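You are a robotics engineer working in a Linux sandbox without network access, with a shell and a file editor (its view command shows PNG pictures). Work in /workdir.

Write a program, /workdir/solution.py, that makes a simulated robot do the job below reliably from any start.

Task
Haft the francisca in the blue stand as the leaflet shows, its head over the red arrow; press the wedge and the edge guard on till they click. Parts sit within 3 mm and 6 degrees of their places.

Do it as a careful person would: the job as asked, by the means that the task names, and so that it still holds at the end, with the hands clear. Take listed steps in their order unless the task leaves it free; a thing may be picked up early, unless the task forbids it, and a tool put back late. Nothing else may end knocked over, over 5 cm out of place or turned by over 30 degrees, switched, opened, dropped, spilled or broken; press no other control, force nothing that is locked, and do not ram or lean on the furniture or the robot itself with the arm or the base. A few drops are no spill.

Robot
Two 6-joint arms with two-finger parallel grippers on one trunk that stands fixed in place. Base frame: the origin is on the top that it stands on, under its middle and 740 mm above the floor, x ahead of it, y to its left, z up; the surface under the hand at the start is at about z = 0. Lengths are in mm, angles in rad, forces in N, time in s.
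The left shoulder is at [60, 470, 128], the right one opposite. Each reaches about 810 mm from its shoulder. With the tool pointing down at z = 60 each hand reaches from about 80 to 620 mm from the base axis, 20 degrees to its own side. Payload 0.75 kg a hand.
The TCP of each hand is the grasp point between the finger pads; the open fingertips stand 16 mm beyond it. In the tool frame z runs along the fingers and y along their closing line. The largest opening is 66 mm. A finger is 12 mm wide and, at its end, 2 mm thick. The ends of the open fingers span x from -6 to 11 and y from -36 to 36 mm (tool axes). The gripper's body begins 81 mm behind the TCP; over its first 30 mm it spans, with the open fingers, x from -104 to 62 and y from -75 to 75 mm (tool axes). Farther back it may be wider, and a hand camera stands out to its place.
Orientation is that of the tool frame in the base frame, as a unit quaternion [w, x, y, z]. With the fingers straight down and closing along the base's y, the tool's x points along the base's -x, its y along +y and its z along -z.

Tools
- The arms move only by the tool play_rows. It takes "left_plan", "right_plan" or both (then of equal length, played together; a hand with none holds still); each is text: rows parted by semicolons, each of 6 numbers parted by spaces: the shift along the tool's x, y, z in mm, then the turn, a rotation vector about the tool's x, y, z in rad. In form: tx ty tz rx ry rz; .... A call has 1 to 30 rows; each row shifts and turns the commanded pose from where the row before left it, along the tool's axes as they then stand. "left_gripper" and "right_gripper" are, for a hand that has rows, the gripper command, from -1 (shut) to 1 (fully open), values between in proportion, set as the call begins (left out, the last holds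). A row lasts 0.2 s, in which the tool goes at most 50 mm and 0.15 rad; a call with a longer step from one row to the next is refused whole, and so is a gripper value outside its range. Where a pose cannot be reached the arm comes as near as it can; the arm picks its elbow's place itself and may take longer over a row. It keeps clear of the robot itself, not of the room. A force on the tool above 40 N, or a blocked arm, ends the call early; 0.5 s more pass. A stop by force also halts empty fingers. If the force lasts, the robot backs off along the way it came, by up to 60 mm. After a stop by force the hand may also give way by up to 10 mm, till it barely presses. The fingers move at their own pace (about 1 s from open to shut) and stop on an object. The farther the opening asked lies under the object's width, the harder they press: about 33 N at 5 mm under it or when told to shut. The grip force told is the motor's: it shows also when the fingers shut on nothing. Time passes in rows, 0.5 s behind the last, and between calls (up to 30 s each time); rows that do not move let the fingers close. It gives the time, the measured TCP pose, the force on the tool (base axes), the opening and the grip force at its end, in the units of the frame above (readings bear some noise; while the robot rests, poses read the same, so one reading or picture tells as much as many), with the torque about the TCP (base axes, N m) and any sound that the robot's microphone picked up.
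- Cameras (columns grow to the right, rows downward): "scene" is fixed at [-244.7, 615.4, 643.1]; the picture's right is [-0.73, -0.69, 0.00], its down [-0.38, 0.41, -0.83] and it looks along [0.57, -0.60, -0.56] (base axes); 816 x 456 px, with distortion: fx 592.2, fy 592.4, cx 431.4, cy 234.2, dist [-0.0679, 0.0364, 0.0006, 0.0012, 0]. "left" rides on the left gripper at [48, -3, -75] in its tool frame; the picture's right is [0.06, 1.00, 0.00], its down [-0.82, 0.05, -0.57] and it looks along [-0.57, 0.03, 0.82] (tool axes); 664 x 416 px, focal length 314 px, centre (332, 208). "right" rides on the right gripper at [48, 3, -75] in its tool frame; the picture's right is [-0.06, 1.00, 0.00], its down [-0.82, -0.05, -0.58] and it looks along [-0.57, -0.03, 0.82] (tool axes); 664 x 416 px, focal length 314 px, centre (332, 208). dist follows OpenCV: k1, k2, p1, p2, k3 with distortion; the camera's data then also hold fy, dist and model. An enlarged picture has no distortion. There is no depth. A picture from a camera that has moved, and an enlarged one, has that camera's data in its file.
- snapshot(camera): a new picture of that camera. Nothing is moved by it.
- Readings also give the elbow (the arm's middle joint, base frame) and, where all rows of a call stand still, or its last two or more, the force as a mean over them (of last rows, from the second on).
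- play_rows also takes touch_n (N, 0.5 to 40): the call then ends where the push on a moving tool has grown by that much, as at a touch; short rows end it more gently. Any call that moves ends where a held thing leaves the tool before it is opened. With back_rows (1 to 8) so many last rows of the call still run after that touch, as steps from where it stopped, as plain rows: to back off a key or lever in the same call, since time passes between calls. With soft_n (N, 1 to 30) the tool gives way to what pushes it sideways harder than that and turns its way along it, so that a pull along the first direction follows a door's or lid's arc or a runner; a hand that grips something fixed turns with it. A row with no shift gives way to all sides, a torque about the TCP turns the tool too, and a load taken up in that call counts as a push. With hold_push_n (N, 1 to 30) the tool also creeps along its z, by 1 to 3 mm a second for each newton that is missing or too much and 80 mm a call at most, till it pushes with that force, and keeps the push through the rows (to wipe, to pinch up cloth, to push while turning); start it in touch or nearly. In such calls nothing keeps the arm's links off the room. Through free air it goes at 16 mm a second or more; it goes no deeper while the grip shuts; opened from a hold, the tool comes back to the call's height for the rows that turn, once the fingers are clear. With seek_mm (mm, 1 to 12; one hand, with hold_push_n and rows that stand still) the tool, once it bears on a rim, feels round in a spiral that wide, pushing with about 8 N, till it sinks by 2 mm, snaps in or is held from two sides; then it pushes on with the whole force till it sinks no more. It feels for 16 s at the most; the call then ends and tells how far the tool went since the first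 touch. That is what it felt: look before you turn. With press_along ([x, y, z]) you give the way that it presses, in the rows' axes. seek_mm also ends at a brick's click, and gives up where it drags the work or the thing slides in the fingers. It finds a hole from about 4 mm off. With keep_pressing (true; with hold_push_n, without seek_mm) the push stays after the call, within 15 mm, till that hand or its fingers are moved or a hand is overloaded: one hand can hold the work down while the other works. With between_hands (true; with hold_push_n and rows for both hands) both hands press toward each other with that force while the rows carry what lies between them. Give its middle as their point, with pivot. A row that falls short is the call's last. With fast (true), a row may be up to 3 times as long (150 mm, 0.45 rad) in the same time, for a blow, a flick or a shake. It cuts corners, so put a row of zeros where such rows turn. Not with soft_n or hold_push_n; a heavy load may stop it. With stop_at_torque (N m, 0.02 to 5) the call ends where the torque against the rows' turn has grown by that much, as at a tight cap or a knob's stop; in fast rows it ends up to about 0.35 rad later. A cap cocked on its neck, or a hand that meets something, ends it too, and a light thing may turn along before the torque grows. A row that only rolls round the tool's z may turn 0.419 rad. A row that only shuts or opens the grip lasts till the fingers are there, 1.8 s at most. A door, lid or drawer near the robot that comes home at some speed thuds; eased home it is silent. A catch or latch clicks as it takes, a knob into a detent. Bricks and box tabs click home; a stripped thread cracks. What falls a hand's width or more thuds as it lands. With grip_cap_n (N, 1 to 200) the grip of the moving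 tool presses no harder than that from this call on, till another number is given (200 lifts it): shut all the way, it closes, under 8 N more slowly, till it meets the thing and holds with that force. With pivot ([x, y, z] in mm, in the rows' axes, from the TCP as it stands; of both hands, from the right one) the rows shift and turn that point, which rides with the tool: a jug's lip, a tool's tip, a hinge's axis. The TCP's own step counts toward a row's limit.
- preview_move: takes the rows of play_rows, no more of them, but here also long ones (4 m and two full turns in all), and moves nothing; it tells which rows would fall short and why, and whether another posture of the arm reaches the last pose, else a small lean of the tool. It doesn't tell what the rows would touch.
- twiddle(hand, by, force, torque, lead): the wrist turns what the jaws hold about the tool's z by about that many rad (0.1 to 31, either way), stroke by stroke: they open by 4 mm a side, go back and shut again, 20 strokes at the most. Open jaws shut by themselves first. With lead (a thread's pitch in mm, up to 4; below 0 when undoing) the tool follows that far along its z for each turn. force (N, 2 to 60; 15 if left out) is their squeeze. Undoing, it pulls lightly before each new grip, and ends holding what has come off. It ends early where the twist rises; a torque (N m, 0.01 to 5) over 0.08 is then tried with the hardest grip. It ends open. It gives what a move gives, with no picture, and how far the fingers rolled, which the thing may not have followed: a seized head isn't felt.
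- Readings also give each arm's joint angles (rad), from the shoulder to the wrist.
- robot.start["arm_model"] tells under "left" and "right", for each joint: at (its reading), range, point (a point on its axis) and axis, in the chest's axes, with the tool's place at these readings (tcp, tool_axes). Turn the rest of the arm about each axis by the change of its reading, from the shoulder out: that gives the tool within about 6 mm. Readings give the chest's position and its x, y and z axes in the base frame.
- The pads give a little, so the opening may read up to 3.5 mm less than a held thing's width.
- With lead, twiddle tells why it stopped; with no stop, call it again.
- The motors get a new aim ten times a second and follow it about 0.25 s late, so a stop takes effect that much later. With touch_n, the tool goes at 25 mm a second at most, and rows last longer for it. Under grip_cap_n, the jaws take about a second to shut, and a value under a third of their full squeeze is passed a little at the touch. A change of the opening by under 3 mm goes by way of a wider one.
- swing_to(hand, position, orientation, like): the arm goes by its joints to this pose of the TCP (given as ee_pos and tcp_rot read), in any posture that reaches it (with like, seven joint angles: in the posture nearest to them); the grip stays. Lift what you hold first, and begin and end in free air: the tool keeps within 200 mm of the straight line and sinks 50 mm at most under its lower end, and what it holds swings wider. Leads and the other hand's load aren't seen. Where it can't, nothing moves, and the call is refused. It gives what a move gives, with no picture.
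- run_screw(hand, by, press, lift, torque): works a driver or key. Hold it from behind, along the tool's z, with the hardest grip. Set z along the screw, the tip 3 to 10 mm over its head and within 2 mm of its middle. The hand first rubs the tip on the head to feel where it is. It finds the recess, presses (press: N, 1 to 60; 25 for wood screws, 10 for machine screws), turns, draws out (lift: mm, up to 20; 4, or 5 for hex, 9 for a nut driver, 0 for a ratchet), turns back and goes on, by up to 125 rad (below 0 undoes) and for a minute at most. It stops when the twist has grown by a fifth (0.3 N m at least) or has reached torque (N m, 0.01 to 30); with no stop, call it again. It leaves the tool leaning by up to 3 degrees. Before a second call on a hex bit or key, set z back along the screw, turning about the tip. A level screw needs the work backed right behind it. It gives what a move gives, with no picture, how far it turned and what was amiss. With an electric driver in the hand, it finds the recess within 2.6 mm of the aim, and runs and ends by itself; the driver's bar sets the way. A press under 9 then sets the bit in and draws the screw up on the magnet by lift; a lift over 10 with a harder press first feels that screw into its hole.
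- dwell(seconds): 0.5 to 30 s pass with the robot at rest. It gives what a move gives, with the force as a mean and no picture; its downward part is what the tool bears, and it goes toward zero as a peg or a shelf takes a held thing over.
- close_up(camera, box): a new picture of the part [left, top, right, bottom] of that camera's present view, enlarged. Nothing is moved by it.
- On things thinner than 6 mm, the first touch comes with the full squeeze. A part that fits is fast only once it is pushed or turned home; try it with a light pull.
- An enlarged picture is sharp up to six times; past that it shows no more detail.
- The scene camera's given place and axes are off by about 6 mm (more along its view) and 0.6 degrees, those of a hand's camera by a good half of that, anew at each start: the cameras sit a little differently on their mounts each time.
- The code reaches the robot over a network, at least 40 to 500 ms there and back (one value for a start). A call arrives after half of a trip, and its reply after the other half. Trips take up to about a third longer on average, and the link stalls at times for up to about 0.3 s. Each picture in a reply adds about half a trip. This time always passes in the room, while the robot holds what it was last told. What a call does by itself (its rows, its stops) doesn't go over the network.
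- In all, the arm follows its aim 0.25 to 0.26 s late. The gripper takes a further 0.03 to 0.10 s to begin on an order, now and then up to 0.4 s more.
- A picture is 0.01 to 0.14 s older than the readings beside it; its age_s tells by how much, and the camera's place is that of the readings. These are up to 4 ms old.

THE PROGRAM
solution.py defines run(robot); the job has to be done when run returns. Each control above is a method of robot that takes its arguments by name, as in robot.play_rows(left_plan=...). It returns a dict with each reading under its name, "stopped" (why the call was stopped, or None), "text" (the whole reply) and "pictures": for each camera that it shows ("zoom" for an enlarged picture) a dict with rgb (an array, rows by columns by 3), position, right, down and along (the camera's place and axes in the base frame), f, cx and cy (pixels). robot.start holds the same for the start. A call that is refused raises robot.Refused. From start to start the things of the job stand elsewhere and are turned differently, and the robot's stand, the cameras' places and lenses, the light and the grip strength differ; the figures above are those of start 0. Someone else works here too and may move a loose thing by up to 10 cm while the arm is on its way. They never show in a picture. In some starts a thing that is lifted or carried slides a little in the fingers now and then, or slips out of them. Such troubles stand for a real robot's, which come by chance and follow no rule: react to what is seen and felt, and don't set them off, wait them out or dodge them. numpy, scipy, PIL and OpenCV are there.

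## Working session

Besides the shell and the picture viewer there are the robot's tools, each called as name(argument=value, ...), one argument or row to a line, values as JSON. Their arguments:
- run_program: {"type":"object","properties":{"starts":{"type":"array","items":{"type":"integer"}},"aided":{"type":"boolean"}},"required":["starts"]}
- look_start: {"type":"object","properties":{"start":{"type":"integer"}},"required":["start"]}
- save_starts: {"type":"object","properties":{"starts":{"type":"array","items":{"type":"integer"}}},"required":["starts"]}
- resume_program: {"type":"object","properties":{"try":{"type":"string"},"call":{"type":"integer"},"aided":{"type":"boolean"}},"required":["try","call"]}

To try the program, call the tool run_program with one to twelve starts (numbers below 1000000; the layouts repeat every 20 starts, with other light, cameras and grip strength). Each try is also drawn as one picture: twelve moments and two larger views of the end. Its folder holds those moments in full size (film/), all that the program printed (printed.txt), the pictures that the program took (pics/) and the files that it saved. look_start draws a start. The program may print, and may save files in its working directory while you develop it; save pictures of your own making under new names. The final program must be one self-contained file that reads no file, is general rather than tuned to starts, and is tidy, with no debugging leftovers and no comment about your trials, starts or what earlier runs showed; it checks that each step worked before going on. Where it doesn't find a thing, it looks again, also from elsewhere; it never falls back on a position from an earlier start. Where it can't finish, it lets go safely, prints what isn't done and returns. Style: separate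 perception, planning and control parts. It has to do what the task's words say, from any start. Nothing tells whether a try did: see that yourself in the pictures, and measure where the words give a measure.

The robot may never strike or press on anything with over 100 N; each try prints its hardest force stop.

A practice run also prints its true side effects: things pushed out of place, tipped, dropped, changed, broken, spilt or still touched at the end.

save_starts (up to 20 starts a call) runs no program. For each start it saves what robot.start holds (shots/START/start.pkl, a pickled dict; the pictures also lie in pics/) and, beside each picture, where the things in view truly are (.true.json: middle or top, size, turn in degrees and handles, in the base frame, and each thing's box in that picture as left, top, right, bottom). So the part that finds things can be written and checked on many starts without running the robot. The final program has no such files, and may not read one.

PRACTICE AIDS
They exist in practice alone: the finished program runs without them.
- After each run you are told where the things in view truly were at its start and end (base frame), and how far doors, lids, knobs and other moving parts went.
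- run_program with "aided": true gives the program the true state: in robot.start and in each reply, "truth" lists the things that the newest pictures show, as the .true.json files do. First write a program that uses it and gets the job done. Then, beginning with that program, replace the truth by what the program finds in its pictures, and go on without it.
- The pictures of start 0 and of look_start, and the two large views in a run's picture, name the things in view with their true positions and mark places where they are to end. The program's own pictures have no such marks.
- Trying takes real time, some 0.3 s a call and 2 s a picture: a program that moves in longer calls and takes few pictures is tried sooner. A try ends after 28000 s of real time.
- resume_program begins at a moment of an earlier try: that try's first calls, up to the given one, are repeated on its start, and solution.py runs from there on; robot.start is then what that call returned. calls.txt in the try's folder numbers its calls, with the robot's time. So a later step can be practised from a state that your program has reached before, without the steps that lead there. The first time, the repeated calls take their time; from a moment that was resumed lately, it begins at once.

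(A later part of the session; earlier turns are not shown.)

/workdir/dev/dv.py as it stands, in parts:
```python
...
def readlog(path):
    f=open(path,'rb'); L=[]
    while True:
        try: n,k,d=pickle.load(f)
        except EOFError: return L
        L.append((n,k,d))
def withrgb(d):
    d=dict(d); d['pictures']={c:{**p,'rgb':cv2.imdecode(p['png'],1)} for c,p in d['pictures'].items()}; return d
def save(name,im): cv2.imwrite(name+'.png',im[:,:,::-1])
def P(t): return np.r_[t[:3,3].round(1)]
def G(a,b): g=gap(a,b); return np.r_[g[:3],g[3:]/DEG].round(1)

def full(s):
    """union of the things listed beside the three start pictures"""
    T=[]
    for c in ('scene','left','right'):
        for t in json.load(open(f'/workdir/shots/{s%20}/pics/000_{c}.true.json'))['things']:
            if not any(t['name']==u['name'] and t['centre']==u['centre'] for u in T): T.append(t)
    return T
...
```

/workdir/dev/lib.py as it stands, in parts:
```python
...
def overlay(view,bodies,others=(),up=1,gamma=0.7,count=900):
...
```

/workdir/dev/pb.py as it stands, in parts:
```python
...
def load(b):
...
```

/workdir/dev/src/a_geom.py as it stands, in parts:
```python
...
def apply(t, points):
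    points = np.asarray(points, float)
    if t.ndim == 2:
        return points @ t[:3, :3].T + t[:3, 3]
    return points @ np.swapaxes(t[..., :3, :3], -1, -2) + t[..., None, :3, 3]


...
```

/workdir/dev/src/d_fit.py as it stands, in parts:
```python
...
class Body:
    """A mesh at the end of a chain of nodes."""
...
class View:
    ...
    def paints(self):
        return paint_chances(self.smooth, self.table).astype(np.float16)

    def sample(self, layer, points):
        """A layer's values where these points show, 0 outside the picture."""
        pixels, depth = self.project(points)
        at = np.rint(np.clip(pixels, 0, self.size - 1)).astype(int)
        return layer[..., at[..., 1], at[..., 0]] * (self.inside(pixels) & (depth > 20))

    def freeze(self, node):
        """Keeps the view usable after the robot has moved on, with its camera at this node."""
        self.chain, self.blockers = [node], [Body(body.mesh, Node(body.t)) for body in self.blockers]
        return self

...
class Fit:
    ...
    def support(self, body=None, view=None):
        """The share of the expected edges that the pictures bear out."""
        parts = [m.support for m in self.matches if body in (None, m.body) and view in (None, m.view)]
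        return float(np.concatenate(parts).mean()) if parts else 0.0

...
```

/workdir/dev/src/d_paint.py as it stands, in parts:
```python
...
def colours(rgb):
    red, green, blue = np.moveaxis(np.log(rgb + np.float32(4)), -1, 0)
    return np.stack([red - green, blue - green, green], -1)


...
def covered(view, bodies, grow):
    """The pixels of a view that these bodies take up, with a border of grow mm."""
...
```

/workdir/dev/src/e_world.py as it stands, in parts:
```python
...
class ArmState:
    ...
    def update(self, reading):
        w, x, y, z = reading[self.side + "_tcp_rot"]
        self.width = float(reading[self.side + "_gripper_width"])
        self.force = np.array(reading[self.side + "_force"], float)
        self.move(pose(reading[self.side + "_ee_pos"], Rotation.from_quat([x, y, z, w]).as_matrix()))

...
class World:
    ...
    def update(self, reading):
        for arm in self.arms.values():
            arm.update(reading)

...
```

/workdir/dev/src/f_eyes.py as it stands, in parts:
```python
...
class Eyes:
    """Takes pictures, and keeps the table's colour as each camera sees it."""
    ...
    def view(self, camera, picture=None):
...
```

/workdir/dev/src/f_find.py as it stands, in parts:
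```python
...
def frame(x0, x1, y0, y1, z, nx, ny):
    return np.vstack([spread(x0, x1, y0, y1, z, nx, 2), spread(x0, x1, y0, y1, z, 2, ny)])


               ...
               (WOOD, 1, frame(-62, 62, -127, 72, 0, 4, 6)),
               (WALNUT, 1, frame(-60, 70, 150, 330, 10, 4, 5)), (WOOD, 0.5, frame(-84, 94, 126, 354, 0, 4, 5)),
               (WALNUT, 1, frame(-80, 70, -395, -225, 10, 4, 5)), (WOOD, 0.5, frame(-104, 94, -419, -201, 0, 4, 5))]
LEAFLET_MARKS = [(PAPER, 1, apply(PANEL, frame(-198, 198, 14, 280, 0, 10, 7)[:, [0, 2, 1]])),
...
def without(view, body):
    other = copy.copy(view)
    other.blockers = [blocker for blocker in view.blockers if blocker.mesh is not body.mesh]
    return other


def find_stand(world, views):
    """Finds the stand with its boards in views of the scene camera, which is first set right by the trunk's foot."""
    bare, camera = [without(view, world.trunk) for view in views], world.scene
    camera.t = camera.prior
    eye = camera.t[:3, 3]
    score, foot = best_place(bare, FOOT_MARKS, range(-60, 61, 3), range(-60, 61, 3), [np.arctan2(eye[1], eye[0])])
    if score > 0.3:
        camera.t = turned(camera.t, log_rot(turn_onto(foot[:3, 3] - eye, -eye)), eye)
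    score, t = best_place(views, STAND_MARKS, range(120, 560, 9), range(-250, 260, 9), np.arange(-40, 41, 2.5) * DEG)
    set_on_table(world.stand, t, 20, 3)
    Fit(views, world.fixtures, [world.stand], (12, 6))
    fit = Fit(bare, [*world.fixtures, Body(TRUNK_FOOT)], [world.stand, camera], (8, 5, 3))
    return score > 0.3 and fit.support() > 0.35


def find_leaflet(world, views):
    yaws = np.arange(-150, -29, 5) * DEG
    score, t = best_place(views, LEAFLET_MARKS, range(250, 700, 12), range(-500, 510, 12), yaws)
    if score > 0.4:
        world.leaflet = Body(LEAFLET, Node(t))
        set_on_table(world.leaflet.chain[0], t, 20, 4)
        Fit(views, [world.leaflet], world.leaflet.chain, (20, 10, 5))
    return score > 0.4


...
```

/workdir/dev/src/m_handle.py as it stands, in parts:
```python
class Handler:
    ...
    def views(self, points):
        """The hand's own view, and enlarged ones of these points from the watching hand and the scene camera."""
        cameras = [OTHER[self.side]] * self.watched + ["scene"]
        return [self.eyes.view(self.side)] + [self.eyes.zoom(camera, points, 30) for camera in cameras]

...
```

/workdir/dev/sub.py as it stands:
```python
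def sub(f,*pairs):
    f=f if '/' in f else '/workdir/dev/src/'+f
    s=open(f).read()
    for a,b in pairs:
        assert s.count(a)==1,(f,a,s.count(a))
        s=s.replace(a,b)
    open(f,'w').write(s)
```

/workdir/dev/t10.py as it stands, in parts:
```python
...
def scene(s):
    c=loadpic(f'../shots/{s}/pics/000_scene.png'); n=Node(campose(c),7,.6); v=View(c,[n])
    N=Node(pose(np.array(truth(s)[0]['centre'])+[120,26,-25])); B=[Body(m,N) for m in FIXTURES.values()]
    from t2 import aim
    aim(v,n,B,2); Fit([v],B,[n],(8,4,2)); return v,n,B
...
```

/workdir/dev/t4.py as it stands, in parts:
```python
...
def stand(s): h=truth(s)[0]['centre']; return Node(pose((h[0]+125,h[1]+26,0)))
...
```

run_program(
  starts=[40,41,42,48,49,50],
  aided=true,
)

```text
start 40: the program ran to its end; ended at 715 s after 348 calls; force stops 0; side effects: none; picture: runs/036_start40/film.png
truly, at the start (base frame, mm): short hickory haft middle [195.0, -46.0, 25.0], turned 0.0 degrees; brass grip ring middle [507.0, -17.0, 7.0], turned -117.0 degrees; leather grip middle [171.0, 244.0, 18.0], turned 95.0 degrees; brass grip ring middle [422.0, 296.0, 7.0], turned 140.0 degrees; copper collar middle [270.0, -18.0, 22.0], turned 14.0 degrees; blunt francisca head middle [350.0, -324.0, 73.0], turned 91.0 degrees; walnut wedge middle [264.0, -275.0, 32.0], turned -90.0 degrees; red leather edge guard middle [249.0, -484.0, 14.0], turned -28.0 degrees; leaflet middle [564.0, 240.0, 133.0], turned -90.0 degrees
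truly, at the end (base frame, mm): short hickory haft middle [315.0, -22.0, 112.0], turned 90.0 degrees; brass grip ring middle [315.0, -21.0, 31.0], turned -90.0 degrees; leather grip middle [315.0, -22.0, 83.0], turned -90.0 degrees; brass grip ring middle [315.0, -23.0, 135.0], turned 92.0 degrees; copper collar middle [315.0, -24.0, 205.0], turned -91.0 degrees; blunt francisca head middle [315.0, -74.0, 257.0], turned 90.0 degrees; walnut wedge middle [315.0, -25.0, 265.0], turned -90.0 degrees; red leather edge guard middle [315.0, -141.0, 254.0], turned -93.0 degrees; leaflet middle [564.0, 240.0, 133.0], turned -90.0 degrees
The francisca is hafted.
calls 348 real 890 cpu 137

start 41: the program ran to its end; ended at 768 s after 414 calls; force stops 0; side effects: none; picture: runs/036_start41/film.png
truly, at the start (base frame, mm): short hickory haft middle [245.0, 4.0, 25.0], turned 0.0 degrees; brass grip ring middle [486.0, 27.0, 7.0], turned 13.0 degrees; leather grip middle [311.0, 241.0, 55.0], turned -40.0 degrees; brass grip ring middle [473.0, 345.0, 7.0], turned 144.0 degrees; copper collar middle [417.0, 129.0, 14.0], turned 43.0 degrees; blunt francisca head middle [400.0, -274.0, 73.0], turned 91.0 degrees; walnut wedge middle [314.0, -225.0, 32.0], turned -90.0 degrees; red leather edge guard middle [442.0, -46.0, 19.0], turned -24.0 degrees; leaflet middle [614.0, 290.0, 133.0], turned -90.0 degrees
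truly, at the end (base frame, mm): short hickory haft middle [365.0, 28.0, 112.0], turned 90.0 degrees; brass grip ring middle [366.0, 27.0, 135.0], turned -90.0 degrees; leather grip middle [365.0, 28.0, 83.0], turned -90.0 degrees; brass grip ring middle [365.0, 29.0, 31.0], turned 93.0 degrees; copper collar middle [365.0, 26.0, 205.0], turned 90.0 degrees; blunt francisca head middle [365.0, -24.0, 257.0], turned 91.0 degrees; walnut wedge middle [365.0, 25.0, 265.0], turned -90.0 degrees; red leather edge guard middle [365.0, -91.0, 254.0], turned 89.0 degrees
Trouble: the ring is not where it was thought to be
The francisca is hafted.
calls 414 real 1020 cpu 169

start 42: the program ran to its end; ended at 693 s after 357 calls; force stops 0; side effects: none; picture: runs/036_start42/film.png
truly, at the start (base frame, mm): short hickory haft middle [195.0, 54.0, 25.0], turned 0.0 degrees; brass grip ring middle [213.0, 253.0, 7.0], turned 121.0 degrees; leather grip middle [319.0, 168.0, 19.0], turned -33.0 degrees; brass grip ring middle [254.0, 89.0, 12.0], turned -11.0 degrees; copper collar middle [267.0, 36.0, 22.0], turned 34.0 degrees; blunt francisca head middle [350.0, -224.0, 73.0], turned 91.0 degrees; walnut wedge middle [265.0, -175.0, 32.0], turned -90.0 degrees; red leather edge guard middle [147.0, -265.0, 14.0], turned 86.0 degrees; leaflet middle [517.0, 294.0, 133.0], turned -93.0 degrees
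truly, at the end (base frame, mm): short hickory haft middle [316.0, 78.0, 112.0], turned 90.0 degrees; brass grip ring middle [315.0, 79.0, 31.0], turned 90.0 degrees; leather grip middle [316.0, 78.0, 83.0], turned -90.0 degrees; brass grip ring middle [316.0, 77.0, 135.0], turned 90.0 degrees; copper collar middle [316.0, 76.0, 205.0], turned -92.0 degrees; blunt francisca head middle [315.0, 26.0, 257.0], turned 95.0 degrees; walnut wedge middle [69.0, 105.0, 2.0], turned -44.0 degrees; red leather edge guard middle [147.0, -265.0, 14.0], turned 86.0 degrees; leaflet middle [517.0, 294.0, 133.0], turned -93.0 degrees
Trouble: the wedge does not lie in the fingers as it should
Trouble: the wedge is not where it was thought to be
Trouble: the wedge is not where it was thought to be
Trouble: the wedge is not where it was thought to be
Trouble: no hand can take the wedge from where it lies
Trouble: the wedge is not where it was thought to be
Not done: wedge, guard
calls 357 real 921 cpu 168

start 48: the program ran to its end; ended at 1224 s after 486 calls; force stops 0; side effects: none; picture: runs/036_start48/film.png
truly, at the start (base frame, mm): short hickory haft middle [95.0, -46.0, 25.0], turned 0.0 degrees; brass grip ring middle [323.0, 224.0, 7.0], turned 153.0 degrees; leather grip middle [318.0, 12.0, 45.0], turned -129.0 degrees; brass grip ring middle [87.0, 236.0, 7.0], turned -142.0 degrees; copper collar middle [155.0, 358.0, 14.0], turned -13.0 degrees; blunt francisca head middle [250.0, -324.0, 73.0], turned 91.0 degrees; walnut wedge middle [164.0, -275.0, 32.0], turned -90.0 degrees; red leather edge guard middle [338.0, -93.0, 14.0], turned 105.0 degrees; leaflet middle [464.0, 240.0, 133.0], turned -90.0 degrees
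truly, at the end (base frame, mm): short hickory haft middle [215.0, -22.0, 112.0], turned -90.0 degrees; brass grip ring middle [215.0, -23.0, 135.0], turned 94.0 degrees; leather grip middle [215.0, -22.0, 83.0], turned -89.0 degrees; brass grip ring middle [215.0, -21.0, 31.0], turned 91.0 degrees; copper collar middle [215.0, -24.0, 205.0], turned -90.0 degrees; blunt francisca head middle [215.0, -74.0, 257.0], turned 87.0 degrees; walnut wedge middle [215.0, -25.0, 265.0], turned 91.0 degrees; red leather edge guard middle [215.0, -141.0, 254.0], turned 96.0 degrees; leaflet middle [464.0, 240.0, 133.0], turned -90.0 degrees
Trouble: the ring is not where it was thought to be
Trouble: the collar has slipped out of the fingers
Trouble: the left arm was stopped: out of reach
Trouble: the left arm was stopped: out of reach
Trouble: the left arm was stopped: out of reach
The francisca is hafted.
calls 486 real 1467 cpu 263

start 49: the program ran to its end; ended at 206 s after 55 calls; force stops 0; side effects: none; picture: runs/036_start49/film.png
truly, at the start (base frame, mm): short hickory haft middle [145.0, 4.0, 25.0], turned 0.0 degrees; brass grip ring middle [368.0, 162.0, 7.0], turned 30.0 degrees; leather grip middle [37.0, 220.0, 45.0], turned -42.0 degrees; brass grip ring middle [263.0, -36.0, 15.0], turned 12.0 degrees; copper collar middle [205.0, 140.0, 14.0], turned 179.0 degrees; blunt francisca head middle [300.0, -274.0, 73.0], turned 91.0 degrees; walnut wedge middle [215.0, -225.0, 32.0], turned -90.0 degrees; red leather edge guard middle [156.0, -341.0, 21.0], turned -127.0 degrees; leaflet middle [514.0, 290.0, 133.0], turned -90.0 degrees
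truly, at the end (base frame, mm): short hickory haft middle [145.0, 4.0, 25.0], turned 0.0 degrees; brass grip ring middle [368.0, 162.0, 7.0], turned 30.0 degrees; leather grip middle [37.0, 220.0, 45.0], turned -42.0 degrees; brass grip ring middle [263.0, -36.0, 15.0], turned 12.0 degrees; blunt francisca head middle [300.0, -274.0, 73.0], turned 91.0 degrees; walnut wedge middle [215.0, -225.0, 32.0], turned -90.0 degrees; red leather edge guard middle [156.0, -341.0, 21.0], turned -127.0 degrees; leaflet middle [514.0, 290.0, 133.0], turned -90.0 degrees
Trouble: the stand or the leaflet is not to be seen
Trouble: the stand or the leaflet is not to be seen
Trouble: the stand or the leaflet is not to be seen
Trouble: the stand or the leaflet is not to be seen
Not done: haft, ring, grip, ring, collar, head, wedge, guard
calls 55 real 274 cpu 68

start 50: the program ran to its end; ended at 691 s after 353 calls; force stops 0; side effects: none; picture: runs/036_start50/film.png
truly, at the start (base frame, mm): short hickory haft middle [95.0, -46.0, 25.0], turned 0.0 degrees; brass grip ring middle [167.0, 85.0, 7.0], turned -40.0 degrees; leather grip middle [187.0, 313.0, 55.0], turned -174.0 degrees; brass grip ring middle [229.0, 178.0, 17.0], turned -141.0 degrees; copper collar middle [228.0, 55.0, 18.0], turned -80.0 degrees; blunt francisca head middle [250.0, -324.0, 73.0], turned 91.0 degrees; walnut wedge middle [165.0, -275.0, 32.0], turned -90.0 degrees; red leather edge guard middle [196.0, -126.0, 22.0], turned -127.0 degrees; leaflet middle [407.0, 303.0, 133.0], turned -80.0 degrees
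truly, at the end (base frame, mm): short hickory haft middle [215.0, -22.0, 112.0], turned -90.0 degrees; brass grip ring middle [215.0, -23.0, 135.0], turned -91.0 degrees; leather grip middle [215.0, -22.0, 83.0], turned 90.0 degrees; brass grip ring middle [215.0, -21.0, 31.0], turned 90.0 degrees; copper collar middle [215.0, -24.0, 205.0], turned -89.0 degrees; blunt francisca head middle [214.0, -74.0, 257.0], turned 85.0 degrees; walnut wedge middle [215.0, -25.0, 265.0], turned 91.0 degrees; red leather edge guard middle [214.0, -141.0, 254.0], turned 95.0 degrees; leaflet middle [407.0, 303.0, 133.0], turned -80.0 degrees
The francisca is hafted.
calls 353 real 929 cpu 163
```

```bash
cd /workdir/dev; cut -c1-175 ../runs/036_start42/dev.txt | sed -n '/CARRY wedge/,$p' | grep -v "^  locate\|^    [a-z]" | head -60; python3 - <<'E'
import glob
print([f.split('/')[-1] for f in sorted(glob.glob('/workdir/runs/036_start49/pics/*.png'))])
E
```

```text
CARRY wedge right cost 1.6 spot None w 6 open 28 back 50 grasp [ 8.1  0.  40.2] call 285 t None
  travel left [232. 399. 330.] err 1.9 call 286
  travel right [ 265. -218.   87.] err 2.6 call 288
   fit 44 wedge [0.68] E[-0.5  2.6 -0.7] y1 t2/1 L 0.92 arm 1.0/0.2
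   fit 45 wedge [0.69] E[-0.5  2.8 -0.3] y1 t2/1 L 0.88 arm 0.4/0.2
  take [-0.3 -0.3  1.9  0.1  0.  -0.1] width 4.5
   hold 46 0.85 [-1.  -0.3  0.5  0.3  0.7  0.2] 4.5 E[-0.4  2.9  0. ] y1 t2/2
  travel right [314.  71. 337.] err 1.6 call 297
  travel left [113.  74. 322.] err 1.8 call 298
   hold  0.83 [ 1.4  0.   1.2 -0.  -1.6 -0.2] 4.5 E[-2.4  3.3 -0.4] y0 t1/1
   fit 47 wedge [0.6  0.8  0.77] E[-0.9  2.6  0.5] y1 t1/1 haft [0.44 0.47 0.5 ] E[-0.9  2.1  1.1] y-0 t1/1 L 0.86 arm 1.0/0.3 1.8/0.2
   blind None [(35, 104), (86, 222), (86, 331)]
  !! TROUBLE the wedge does not lie in the fingers as it should call 303
  travel left [230. 400. 328.] err 1.8 call 306
  travel right [ 83. 114.  79.] err 2.7 call 307
   hold 48 0.87 [-1.1 -0.4 -1.1 -0.5  1.2  0.1] 4.5 E[-1.2  2.4  1.4] y0 t0/1
  press 2 short 1.3 off 1.9 turn 0.4 [-1.  -3.7  8.3] []
   fit 49 wedge [0.16] E[ 8.8 17.5 19.8] y-0 t1/86 L 0.03 arm 1.1/0.1
  !! TROUBLE the wedge is not where it was thought to be call 315
STATE 10 call 315
  travel right [ 228. -398.  331.] err 2.9 call 316
  travel left [253. 174. 174.] err 1.8 call 319
  identify 1 [196. 110.  11.] 2 True
 found 
CARRY wedge left cost 1.6 spot None w 20 open 42 back 50 grasp [ -0.  -17.   32.5] call 322 t None
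  travel left [204. 118.  74.] err 1.0 call 325
   fit 50 wedge [0.3] E[136.2   5.3   5.6] y44 t90/86 L 0.59 arm 0.4/0.3
  !! TROUBLE the wedge is not where it was thought to be call 326
STATE 11 call 326
  travel left [232. 401. 330.] err 1.8 call 327
  travel left [226. 213. 155.] err 1.5 call 330
  identify 1 [ 275. -217.    6.] 2 True
 found 
CARRY wedge right cost 1.6 spot None w 20 open 42 back 50 grasp [ -0.  -17.4  36.7] call 333 t None
  travel left [231. 400. 330.] err 1.3 call 334
  travel right [ 235. -202.   72.] err 2.4 call 336
   fit 51 wedge [0.04] E[ 182.5 -338.    12. ] y84 t54/86 L 0.32 arm 0.7/0.3
  !! TROUBLE the wedge is not where it was thought to be call 337
STATE 12 call 337
  travel right [ 229. -400.  331.] err 1.4 call 338
  travel left [254. 175. 175.] err 2.0 call 341
  identify 1 [196. 110.  11.] 2 True
 found 
  !! TROUBLE no hand can take the wedge from where it lies call 344
STATE 13 call 344
  travel left [230. 401. 330.] err 1.4 call 345
  travel left [192. 127. 163.] err 2.1 call 347
  identify 1 [ 260. -221.    6.] 2 True
 found 
CARRY wedge right cost 1.3 spot None w 20 open 42 back 50 grasp [ -0.  -12.   32.5] call 351 t None
  travel left [231. 401. 331.] err 1.7 call 352
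  travel right [ 243. -218.   71.] err 1.7 call 354
   fit 52 wedge [0.03] E[ 198.4 -349.9   14.2] y-87 t50/86 L 0.32 arm 1.0/0.3
  !! TROUBLE the wedge is not where it was thought to be call 355
  travel right [ 232. -400.  332.] err 2.9 call 356
['000_left.png', '000_right.png', '000_scene.png', '002_left.png', '003_right.png', '004_scene.png', '012_scene.png', '016_scene.png', '021_scene.png', '022_scene.png', '028_scene.png', '032_scene.png', '037_scene.png', '038_scene.png', '044_scene.png', '048_scene.png', '052_scene.png', '053_scene.png', '059_scene.png', '063_scene.png', '067_scene.png']
```

```bash
cd /workdir/dev; cat > t65.py <<'E'
from dv import *
L=readlog('../runs/036_start49/log.pkl')
class R: pass
rd=L[1][2]; pics={'left':withrgb(L[2][2])['pictures']['left'],'right':withrgb(L[3][2])['pictures']['right'],'scene':withrgb(L[0][2])['pictures']['scene']}
w=World(rd,pics); e=Eyes(None,w); views=[]
for n,k,d in L[4:22]:
    if n=='snapshot':
        views.append(e.view('scene',withrgb(d)['pictures']['scene']).freeze(w.scene))
        if len(views)>1:
            bp0=lib.best_place
            def bp(*a): x=bp0(*a); print('  place %.2f'%x[0],P(x[1]),np.arctan2(x[1][1,0],x[1][0,0])/DEG); return x
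            lib.best_place=bp
            print(find_stand(w,views),P(w.stand.t),Fit(views,w.fixtures,[],(3,)).support(),G(w.scene.prior,w.scene.t),find_leaflet(w,views),views[-1].table); lib.best_place=bp0
    elif 'left_ee_pos' in d: w.update(d)
save('/workdir/pics/a',np.vstack([np.hstack([overlay(v,w.fixtures) for v in views[:2]]),np.hstack([overlay(v,w.fixtures) for v in views[2:4]])]))
E
python3 t65.py
```

```text
  place 0.89 [  6. -27.   0.] 110.98927728931022
  place 0.27 [264.  38.   0.] 2.5
  place 0.54 [526. 280.   0.] -90.0
False [264.5  31.2  -0. ] 0.5391959129964818 [ 0.3  2.8  0.2 -0.4 -0.2  0.1] True [ 0.17 -0.3   4.81]
  place 0.91 [  3. -24.   0.] 110.98927728931022
  place 0.28 [264.  38.   0.] 0.0
  place 0.58 [514. 292.   0.] -95.0
False [265.2  30.2  -0. ] 0.5555212013263897 [ 0.   3.1  0.2 -0.4 -0.2  0.2] True [ 0.17 -0.31  4.82]
  place 0.92 [  3. -24.   0.] 110.98927728931022
  place 0.27 [264.  38.   0.] 0.0
  place 0.60 [514. 292.   0.] -95.0
False [264.8  30.8  -0. ] 0.5274291810196593 [-0.4  2.  -0.3 -0.4 -0.1  0.2] True [ 0.17 -0.31  4.83]
  place 0.92 [  3. -24.   0.] 110.98927728931022
  place 0.26 [264.  38.   0.] 0.0
  place 0.62 [514. 292.   0.] -95.0
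False [264.7  30.8  -0. ] 0.5131899887076659 [-0.5  2.6  0.3 -0.4 -0.1  0.1] True [ 0.17 -0.31  4.83]
```

View /workdir/pics/a.png

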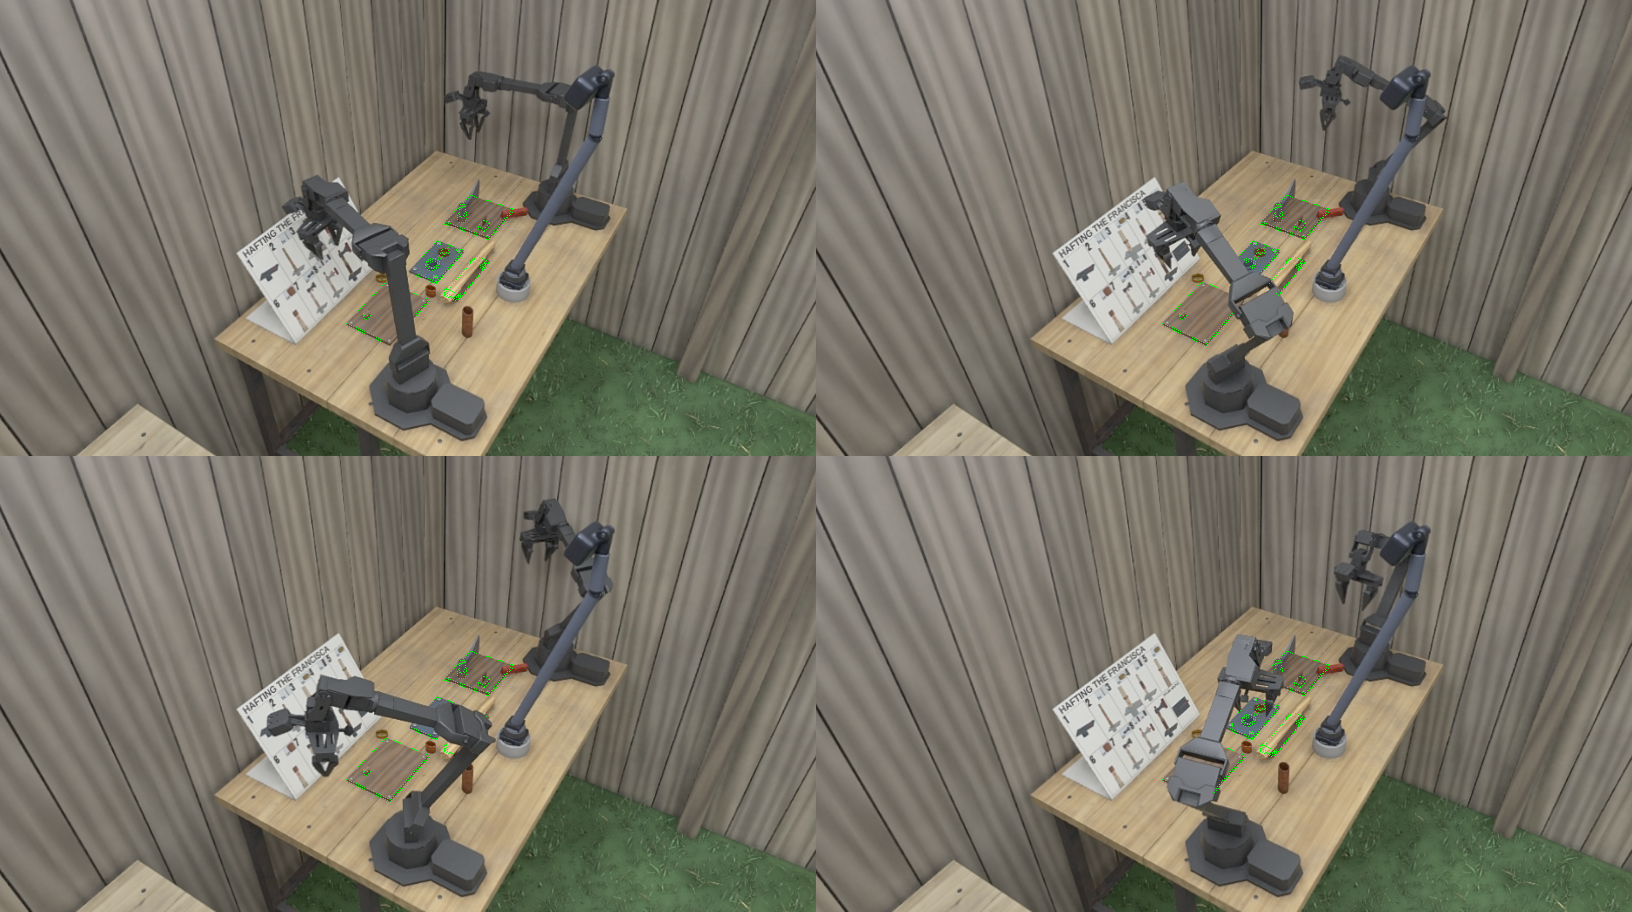

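save_starts(
  starts=[1000,1001,1002,1003,1004,1005,1006,1007,1008,1009,1010,1011,1012,1013,1014,1015,1016,1017,1018,1019],
)

```text
shots/1000: start.pkl, pics/000_scene.true.json, pics/000_right.true.json, pics/000_left.true.json
shots/1001: start.pkl, pics/000_scene.true.json, pics/000_right.true.json, pics/000_left.true.json
shots/1002: start.pkl, pics/000_scene.true.json, pics/000_right.true.json, pics/000_left.true.json
shots/1003: start.pkl, pics/000_scene.true.json, pics/000_right.true.json, pics/000_left.true.json
shots/1004: start.pkl, pics/000_scene.true.json, pics/000_right.true.json, pics/000_left.true.json
shots/1005: start.pkl, pics/000_scene.true.json, pics/000_right.true.json, pics/000_left.true.json
shots/1006: start.pkl, pics/000_scene.true.json, pics/000_right.true.json, pics/000_left.true.json
shots/1007: start.pkl, pics/000_scene.true.json, pics/000_right.true.json, pics/000_left.true.json
shots/1008: start.pkl, pics/000_scene.true.json, pics/000_right.true.json, pics/000_left.true.json
shots/1009: start.pkl, pics/000_scene.true.json, pics/000_right.true.json, pics/000_left.true.json
shots/1010: start.pkl, pics/000_scene.true.json, pics/000_right.true.json, pics/000_left.true.json
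shots/1011: start.pkl, pics/000_scene.true.json, pics/000_right.true.json, pics/000_left.true.json
shots/1012: start.pkl, pics/000_scene.true.json, pics/000_right.true.json, pics/000_left.true.json
shots/1013: start.pkl, pics/000_scene.true.json, pics/000_right.true.json, pics/000_left.true.json
shots/1014: start.pkl, pics/000_scene.true.json, pics/000_right.true.json, pics/000_left.true.json
shots/1015: start.pkl, pics/000_scene.true.json, pics/000_right.true.json, pics/000_left.true.json
shots/1016: start.pkl, pics/000_scene.true.json, pics/000_right.true.json, pics/000_left.true.json
shots/1017: start.pkl, pics/000_scene.true.json, pics/000_right.true.json, pics/000_left.true.json
shots/1018: start.pkl, pics/000_scene.true.json, pics/000_right.true.json, pics/000_left.true.json
shots/1019: start.pkl, pics/000_scene.true.json, pics/000_right.true.json, pics/000_left.true.json
```

save_starts(
  starts=[1020,1021,1022,1023,1024,1025,1026,1027,1028,1029,1030,1031,1032,1033,1034,1035,1036,1037,1038,49],
)

```text
shots/1020: start.pkl, pics/000_scene.true.json, pics/000_right.true.json, pics/000_left.true.json
shots/1021: start.pkl, pics/000_scene.true.json, pics/000_right.true.json, pics/000_left.true.json
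shots/1022: start.pkl, pics/000_scene.true.json, pics/000_right.true.json, pics/000_left.true.json
shots/1023: start.pkl, pics/000_scene.true.json, pics/000_right.true.json, pics/000_left.true.json
shots/1024: start.pkl, pics/000_scene.true.json, pics/000_right.true.json, pics/000_left.true.json
shots/1025: start.pkl, pics/000_scene.true.json, pics/000_right.true.json, pics/000_left.true.json
shots/1026: start.pkl, pics/000_scene.true.json, pics/000_right.true.json, pics/000_left.true.json
shots/1027: start.pkl, pics/000_scene.true.json, pics/000_right.true.json, pics/000_left.true.json
shots/1028: start.pkl, pics/000_scene.true.json, pics/000_right.true.json, pics/000_left.true.json
shots/1029: start.pkl, pics/000_scene.true.json, pics/000_right.true.json, pics/000_left.true.json
shots/1030: start.pkl, pics/000_scene.true.json, pics/000_right.true.json, pics/000_left.true.json
shots/1031: start.pkl, pics/000_scene.true.json, pics/000_right.true.json, pics/000_left.true.json
shots/1032: start.pkl, pics/000_scene.true.json, pics/000_right.true.json, pics/000_left.true.json
shots/1033: start.pkl, pics/000_scene.true.json, pics/000_right.true.json, pics/000_left.true.json
shots/1034: start.pkl, pics/000_scene.true.json, pics/000_right.true.json, pics/000_left.true.json
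shots/1035: start.pkl, pics/000_scene.true.json, pics/000_right.true.json, pics/000_left.true.json
shots/1036: start.pkl, pics/000_scene.true.json, pics/000_right.true.json, pics/000_left.true.json
shots/1037: start.pkl, pics/000_scene.true.json, pics/000_right.true.json, pics/000_left.true.json
shots/1038: start.pkl, pics/000_scene.true.json, pics/000_right.true.json, pics/000_left.true.json
shots/49: start.pkl, pics/000_scene.true.json, pics/000_right.true.json, pics/000_left.true.json
```

```bash
cd /workdir/dev; cat > t66.py <<'E'
from dv import *
bp0=lib.best_place; S=[]
def bp(*a): x=bp0(*a); S.append(x[0]); return x
lib.best_place=bp
for s in map(int,sys.argv[1:]):
    st=pickle.load(open(f'../shots/{s}/start.pkl','rb')); w=World(st,st['pictures']); e=Eyes(None,w); S.clear()
    v=e.view('scene',st['pictures']['scene']).freeze(w.scene); ok=find_stand(w,[v]); ok2=find_leaflet(w,[v])
    T=full(s); true=np.array([t for t in T if 'haft' in t['name']][0]['centre'])+[120,26,-25]; lf=[t for t in T if 'leaflet' in t['name']][0]['centre']
    clear=~covered(v,v.blockers,6); ms=[]
    for paint,wt,pts in STAND_MARKS:
        p=apply(w.stand.t,pts); c=v.sample(clear,p); ms.append((v.sample(np.float32(v.paints[paint]),p)*c).sum()/max(c.sum(),1))
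    pb=apply(w.stand.t,STAND_MARKS[0][2]); pw=apply(w.stand.t,STAND_MARKS[5][2]); col=lambda p:np.median(v.sample(np.moveaxis(colours(v.smooth)-v.table,-1,0),p),1)
    print(s,int(ok),int(ok2),np.round(S,2),'sup %.2f'%Fit([v],w.fixtures,[],(3,)).support(),'err %.0f %.0f'%(np.linalg.norm(w.stand.t[:3,3]-true),np.linalg.norm(w.leaflet.t[:2,3]-lf[:2]) if w.leaflet else -1),np.round(ms,1),col(pb),col(pw),flush=True)
E
(python3 t66.py 49 $(seq 1000 1018) > /tmp/a.txt &  python3 t66.py $(seq 1019 1038) > /tmp/b.txt; wait); cat /tmp/a.txt /tmp/b.txt
```

```text
49 0 1 [0.83 0.28 0.49] sup 0.52 err 1 6 [0.8 0.2 0.9 0.6 1.  0.5 0.7] [-0.33  0.43 -0.45] [ 0.01  0.16 -0.49]
1000 1 1 [0.84 0.51 0.56] sup 0.59 err 1 1 [0.6 1.  0.9 0.5 0.9 0.4 0.7] [-0.31  0.41 -0.59] [-0.07  0.2  -0.44]
1001 1 1 [0.72 0.48 0.53] sup 0.58 err 1 1 [0.7 1.  0.6 0.4 0.9 0.3 1. ] [-0.31  0.43 -0.5 ] [-0.11  0.26 -0.56]
1002 1 1 [0.75 0.55 0.5 ] sup 0.60 err 1 1 [0.6 1.  0.8 0.5 0.9 0.5 0.9] [-0.3   0.43 -0.48] [-0.14  0.31 -0.36]
1003 1 1 [0.83 0.6  0.49] sup 0.53 err 1 2 [0.7 1.  1.  0.5 1.  0.7 0.8] [-0.31  0.42 -0.44] [-0.01  0.15 -0.37]
1004 1 1 [0.84 0.62 0.52] sup 0.57 err 0 1 [0.8 1.  0.9 0.4 1.  0.6 0.7] [-0.32  0.42 -0.46] [-0.03  0.17 -0.33]
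1005 1 1 [0.84 0.64 0.51] sup 0.59 err 0 1 [0.8 1.  0.9 0.5 1.  0.5 0.6] [-0.33  0.45 -0.53] [-0.04  0.21 -0.47]
1006 1 1 [0.83 0.62 0.57] sup 0.67 err 5 9 [0.8 0.  1.  0.5 1.  0.6 0.9] [-0.3   0.41 -0.58] [-0.1   0.25 -0.49]
1007 1 1 [0.76 0.46 0.54] sup 0.56 err 1 0 [0.6 1.  0.9 0.3 0.8 0.2 0.7] [-0.31  0.39 -0.38] [-0.15  0.28 -0.39]
1008 1 1 [0.72 0.62 0.45] sup 0.60 err 1 3 [0.8 1.  0.9 0.4 0.9 0.4 0.8] [-0.32  0.42 -0.31] [-0.14  0.23 -0.69]
1009 1 1 [0.84 0.4  0.54] sup 0.55 err 0 2 [0.7 0.2 0.9 0.6 0.8 0.5 0.4] [-0.31  0.42 -0.52] [-0.06  0.22 -0.6 ]
1010 1 1 [0.71 0.51 0.55] sup 0.61 err 1 2 [0.8 1.  0.9 0.4 0.8 0.3 0.9] [-0.31  0.42 -0.31] [-0.13  0.23 -0.43]
1011 1 1 [0.74 0.49 0.52] sup 0.60 err 20 23 [0.7 1.  0.8 0.5 1.  0.3 0.8] [-0.3   0.44 -0.45] [-0.14  0.29 -0.3 ]
1012 1 1 [0.72 0.67 0.45] sup 0.64 err 1 9 [0.8 1.  1.  0.5 0.9 0.6 1. ] [-0.32  0.45 -0.41] [-0.14  0.26 -0.37]
1013 1 1 [0.83 0.58 0.48] sup 0.53 err 2 2 [0.8 1.  0.9 0.5 0.8 0.6 0.7] [-0.32  0.44 -0.55] [-0.04  0.19 -0.5 ]
1014 1 1 [0.82 0.75 0.52] sup 0.61 err 1 5 [0.8 0.  1.  0.5 1.  0.9 0.9] [-0.31  0.43 -0.62] [-0.09  0.22 -0.52]
1015 1 1 [0.84 0.39 0.53] sup 0.53 err 1 2 [0.6 1.  0.7 0.5 1.  0.5 0.7] [-0.29  0.41 -0.61] [-0.06  0.18 -0.36]
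1016 1 1 [0.84 0.55 0.53] sup 0.59 err 0 4 [0.8 1.  0.7 0.4 1.  0.3 0.5] [-0.33  0.43 -0.42] [-0.1   0.25 -0.48]
1017 1 1 [0.84 0.62 0.54] sup 0.60 err 2 5 [0.8 1.  0.9 0.5 1.  0.5 0.6] [-0.32  0.44 -0.48] [-0.06  0.2  -0.43]
1018 1 1 [0.83 0.54 0.47] sup 0.55 err 3 6 [0.6 1.  0.9 0.4 0.9 0.6 1. ] [-0.3   0.43 -0.53] [-0.04  0.21 -0.41]
1019 1 1 [0.76 0.57 0.52] sup 0.56 err 3 4 [0.7 1.  0.8 0.5 0.5 0.5 0.9] [-0.31  0.43 -0.42] [-0.03  0.19 -0.45]
1020 1 1 [0.83 0.52 0.49] sup 0.55 err 1 2 [0.6 1.  0.9 0.5 0.9 0.6 1. ] [-0.28  0.42 -0.53] [-0.05  0.2  -0.4 ]
1021 1 1 [0.46 0.63 0.53] sup 0.53 err 6 10 [0.7 1.  1.  0.5 1.  0.5 1. ] [-0.3   0.44 -0.47] [-0.12  0.27 -0.48]
1022 1 1 [0.73 0.48 0.49] sup 0.61 err 3 6 [0.6 1.  0.9 0.5 0.9 0.4 0.9] [-0.3   0.43 -0.41] [-0.14  0.3  -0.57]
1023 1 1 [0.84 0.61 0.48] sup 0.52 err 1 2 [0.7 1.  1.  0.8 1.  0.6 0.8] [-0.3   0.41 -0.48] [-0.02  0.17 -0.38]
1024 1 1 [0.83 0.66 0.5 ] sup 0.53 err 1 1 [0.8 1.  0.9 0.6 1.  0.6 0.9] [-0.32  0.42 -0.41] [-0.03  0.17 -0.35]
1025 1 1 [0.84 0.56 0.52] sup 0.55 err 1 1 [0.7 1.  0.9 0.8 0.8 0.6 0.6] [-0.31  0.42 -0.52] [-0.01  0.12 -0.46]
1026 1 1 [0.84 0.43 0.53] sup 0.56 err 1 0 [0.7 0.5 0.9 0.6 1.  0.6 0.7] [-0.31  0.43 -0.61] [-0.04  0.13 -0.44]
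1027 1 1 [0.7  0.5  0.54] sup 0.61 err 1 1 [0.6 1.  0.9 0.5 0.8 0.3 0.7] [-0.29  0.39 -0.36] [-0.13  0.27 -0.45]
1028 1 1 [0.74 0.6  0.55] sup 0.63 err 1 8 [0.7 1.  1.  0.4 0.9 0.4 0.8] [-0.3   0.41 -0.32] [-0.1   0.21 -0.48]
1029 1 1 [0.84 0.39 0.56] sup 0.57 err 0 2 [0.8 0.4 1.  0.5 0.8 0.3 0.7] [-0.33  0.44 -0.47] [ 0.01  0.16 -0.51]
1030 1 1 [0.84 0.59 0.56] sup 0.54 err 2 5 [0.8 1.  0.9 0.4 0.9 0.4 0.7] [-0.32  0.43 -0.36] [-0.1   0.24 -0.34]
1031 1 1 [0.84 0.54 0.48] sup 0.49 err 0 1 [0.6 1.  0.9 0.5 0.9 0.7 0.8] [-0.29  0.42 -0.47] [-0.04  0.18 -0.36]
1032 1 1 [0.84 0.66 0.51] sup 0.52 err 1 8 [0.8 1.  1.  0.2 0.9 0.4 1. ] [-0.32  0.45 -0.42] [-0.06  0.21 -0.29]
1033 1 1 [0.84 0.48 0.46] sup 0.51 err 2 5 [0.7 1.  0.8 0.6 0.9 0.6 0.7] [-0.3   0.4  -0.51] [ 0.01  0.11 -0.55]
1034 1 1 [0.83 0.58 0.5 ] sup 0.53 err 1 1 [0.8 1.  0.9 0.5 1.  0.6 0.7] [-0.32  0.44 -0.58] [-0.05  0.19 -0.47]
1035 1 1 [0.63 0.41 0.55] sup 0.59 err 2 3 [0.6 1.  0.9 0.5 1.  0.3 0.6] [-0.29  0.39 -0.43] [-0.07  0.18 -0.28]
1036 1 1 [0.66 0.59 0.58] sup 0.61 err 0 2 [0.8 1.  0.9 0.4 0.9 0.3 0.7] [-0.32  0.42 -0.31] [-0.13  0.22 -0.3 ]
1037 1 1 [0.71 0.54 0.56] sup 0.58 err 1 3 [0.8 1.  0.9 0.5 1.  0.4 0.6] [-0.31  0.42 -0.45] [-0.12  0.25 -0.48]
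1038 1 1 [0.84 0.43 0.54] sup 0.52 err 2 1 [0.6 1.  0.7 0.5 0.7 0.6 0.7] [-0.24  0.39 -0.71] [ 0.    0.11 -0.46]
```

```bash
cd /workdir/dev; python3 - <<'E'
from sub import sub
sub('f_find.py',("(WALNUT, 1, frame(-60, 70, 150, 330, 10, 4, 5))","(WOOD, -1, frame(-60, 70, 150, 330, 10, 4, 5))"),
("(WALNUT, 1, frame(-80, 70, -395, -225, 10, 4, 5))","(WOOD, -1, frame(-80, 70, -395, -225, 10, 4, 5))"),
("    if score > 0.4:\n        world.leaflet","    if score > 0.3:\n        world.leaflet"),("    return score > 0.4\n","    return score > 0.3\n"))
E
cat > t67.py <<'E'
from dv import *
ims=[]
for s in map(int,sys.argv[1:]):
    st=pickle.load(open(f'../shots/{s}/start.pkl','rb')); w=World(st,st['pictures']); e=Eyes(None,w)
    v=e.view('scene',st['pictures']['scene']).freeze(w.scene); b=without(v,w.trunk); a=overlay(b,[Body(TRUNK_FOOT)],up=2); ok=find_stand(w,[v]); print(G(w.scene.prior,w.scene.t),P(w.stand.t),P(w.scene.prior))
    ims.append(np.hstack([a[300:800,700:1400],overlay(b,[Body(TRUNK_FOOT)]+w.fixtures,up=2)[300:800,700:1400]]))
save('/workdir/pics/a',np.vstack(ims))
E
python3 t67.py 1011; (python3 t66.py 49 $(seq 1000 1018) > /tmp/a.txt &  python3 t66.py $(seq 1019 1038) > /tmp/b.txt; wait); cat /tmp/a.txt /tmp/b.txt | cut -c1-48 | paste - - 
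```

```text
[ -6.6  10.6 -12.4  -0.1  -0.   -0.9] [306.6  61.4   0. ] [-270.2 -376.2  778.1]
49 1 1 [0.83 0.43 0.49] sup 0.52 err 1 6 [0.8 0.	1000 1 1 [0.84 0.61 0.56] sup 0.59 err 1 1 [0.6 
1001 1 1 [0.72 0.63 0.51] sup 0.58 err 0 6 [0.7 	1002 1 1 [0.75 0.63 0.5 ] sup 0.60 err 1 1 [0.6 
1003 1 1 [0.83 0.66 0.49] sup 0.53 err 1 2 [0.7 	1004 1 1 [0.84 0.71 0.52] sup 0.57 err 0 1 [0.8 
1005 1 1 [0.84 0.72 0.51] sup 0.59 err 0 0 [0.8 	1006 1 1 [0.83 0.74 0.57] sup 0.67 err 5 9 [0.8 
1007 1 1 [0.76 0.55 0.54] sup 0.56 err 1 1 [0.6 	1008 1 1 [0.72 0.68 0.45] sup 0.60 err 1 3 [0.8 
1009 1 1 [0.84 0.41 0.53] sup 0.55 err 0 2 [0.7 	1010 1 1 [0.71 0.6  0.56] sup 0.61 err 2 3 [0.8 
1011 1 1 [0.74 0.64 0.52] sup 0.60 err 20 23 [0.	1012 1 1 [0.72 0.71 0.45] sup 0.64 err 1 9 [0.8 
1013 1 1 [0.83 0.7  0.48] sup 0.53 err 2 2 [0.8 	1014 1 1 [0.82 0.81 0.52] sup 0.60 err 2 5 [0.8 
1015 1 1 [0.84 0.51 0.52] sup 0.53 err 1 1 [0.6 	1016 1 1 [0.84 0.66 0.53] sup 0.59 err 0 4 [0.8 
1017 1 1 [0.84 0.66 0.55] sup 0.60 err 3 6 [0.8 	1018 1 1 [0.83 0.72 0.49] sup 0.54 err 3 7 [0.6 
1019 1 1 [0.76 0.65 0.52] sup 0.56 err 3 4 [0.7 	1020 1 1 [0.83 0.61 0.49] sup 0.55 err 1 2 [0.6 
1021 1 1 [0.46 0.72 0.52] sup 0.54 err 5 13 [0.7	1022 1 1 [0.73 0.63 0.49] sup 0.61 err 3 6 [0.6 
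1023 1 1 [0.84 0.71 0.49] sup 0.52 err 1 1 [0.7 	1024 1 1 [0.83 0.74 0.5 ] sup 0.53 err 1 1 [0.8 
1025 1 1 [0.84 0.64 0.52] sup 0.55 err 1 1 [0.7 	1026 1 1 [0.84 0.5  0.54] sup 0.56 err 1 1 [0.7 
1027 1 1 [0.7  0.61 0.54] sup 0.61 err 1 1 [0.6 	1028 1 1 [0.74 0.73 0.55] sup 0.63 err 1 8 [0.7 
1029 1 1 [0.84 0.52 0.56] sup 0.57 err 0 2 [0.8 	1030 1 1 [0.84 0.71 0.56] sup 0.54 err 2 5 [0.8 
1031 1 1 [0.84 0.61 0.48] sup 0.49 err 0 1 [0.6 	1032 1 1 [0.84 0.76 0.52] sup 0.52 err 1 8 [0.8 
1033 1 1 [0.84 0.56 0.49] sup 0.51 err 2 6 [0.7 	1034 1 1 [0.83 0.68 0.49] sup 0.53 err 1 1 [0.8 
1035 1 1 [0.63 0.58 0.58] sup 0.59 err 2 4 [0.6 	1036 1 1 [0.66 0.69 0.58] sup 0.61 err 0 2 [0.8 
1037 1 1 [0.71 0.65 0.56] sup 0.58 err 1 2 [0.8 	1038 1 1 [0.84 0.61 0.54] sup 0.52 err 2 1 [0.6 
```

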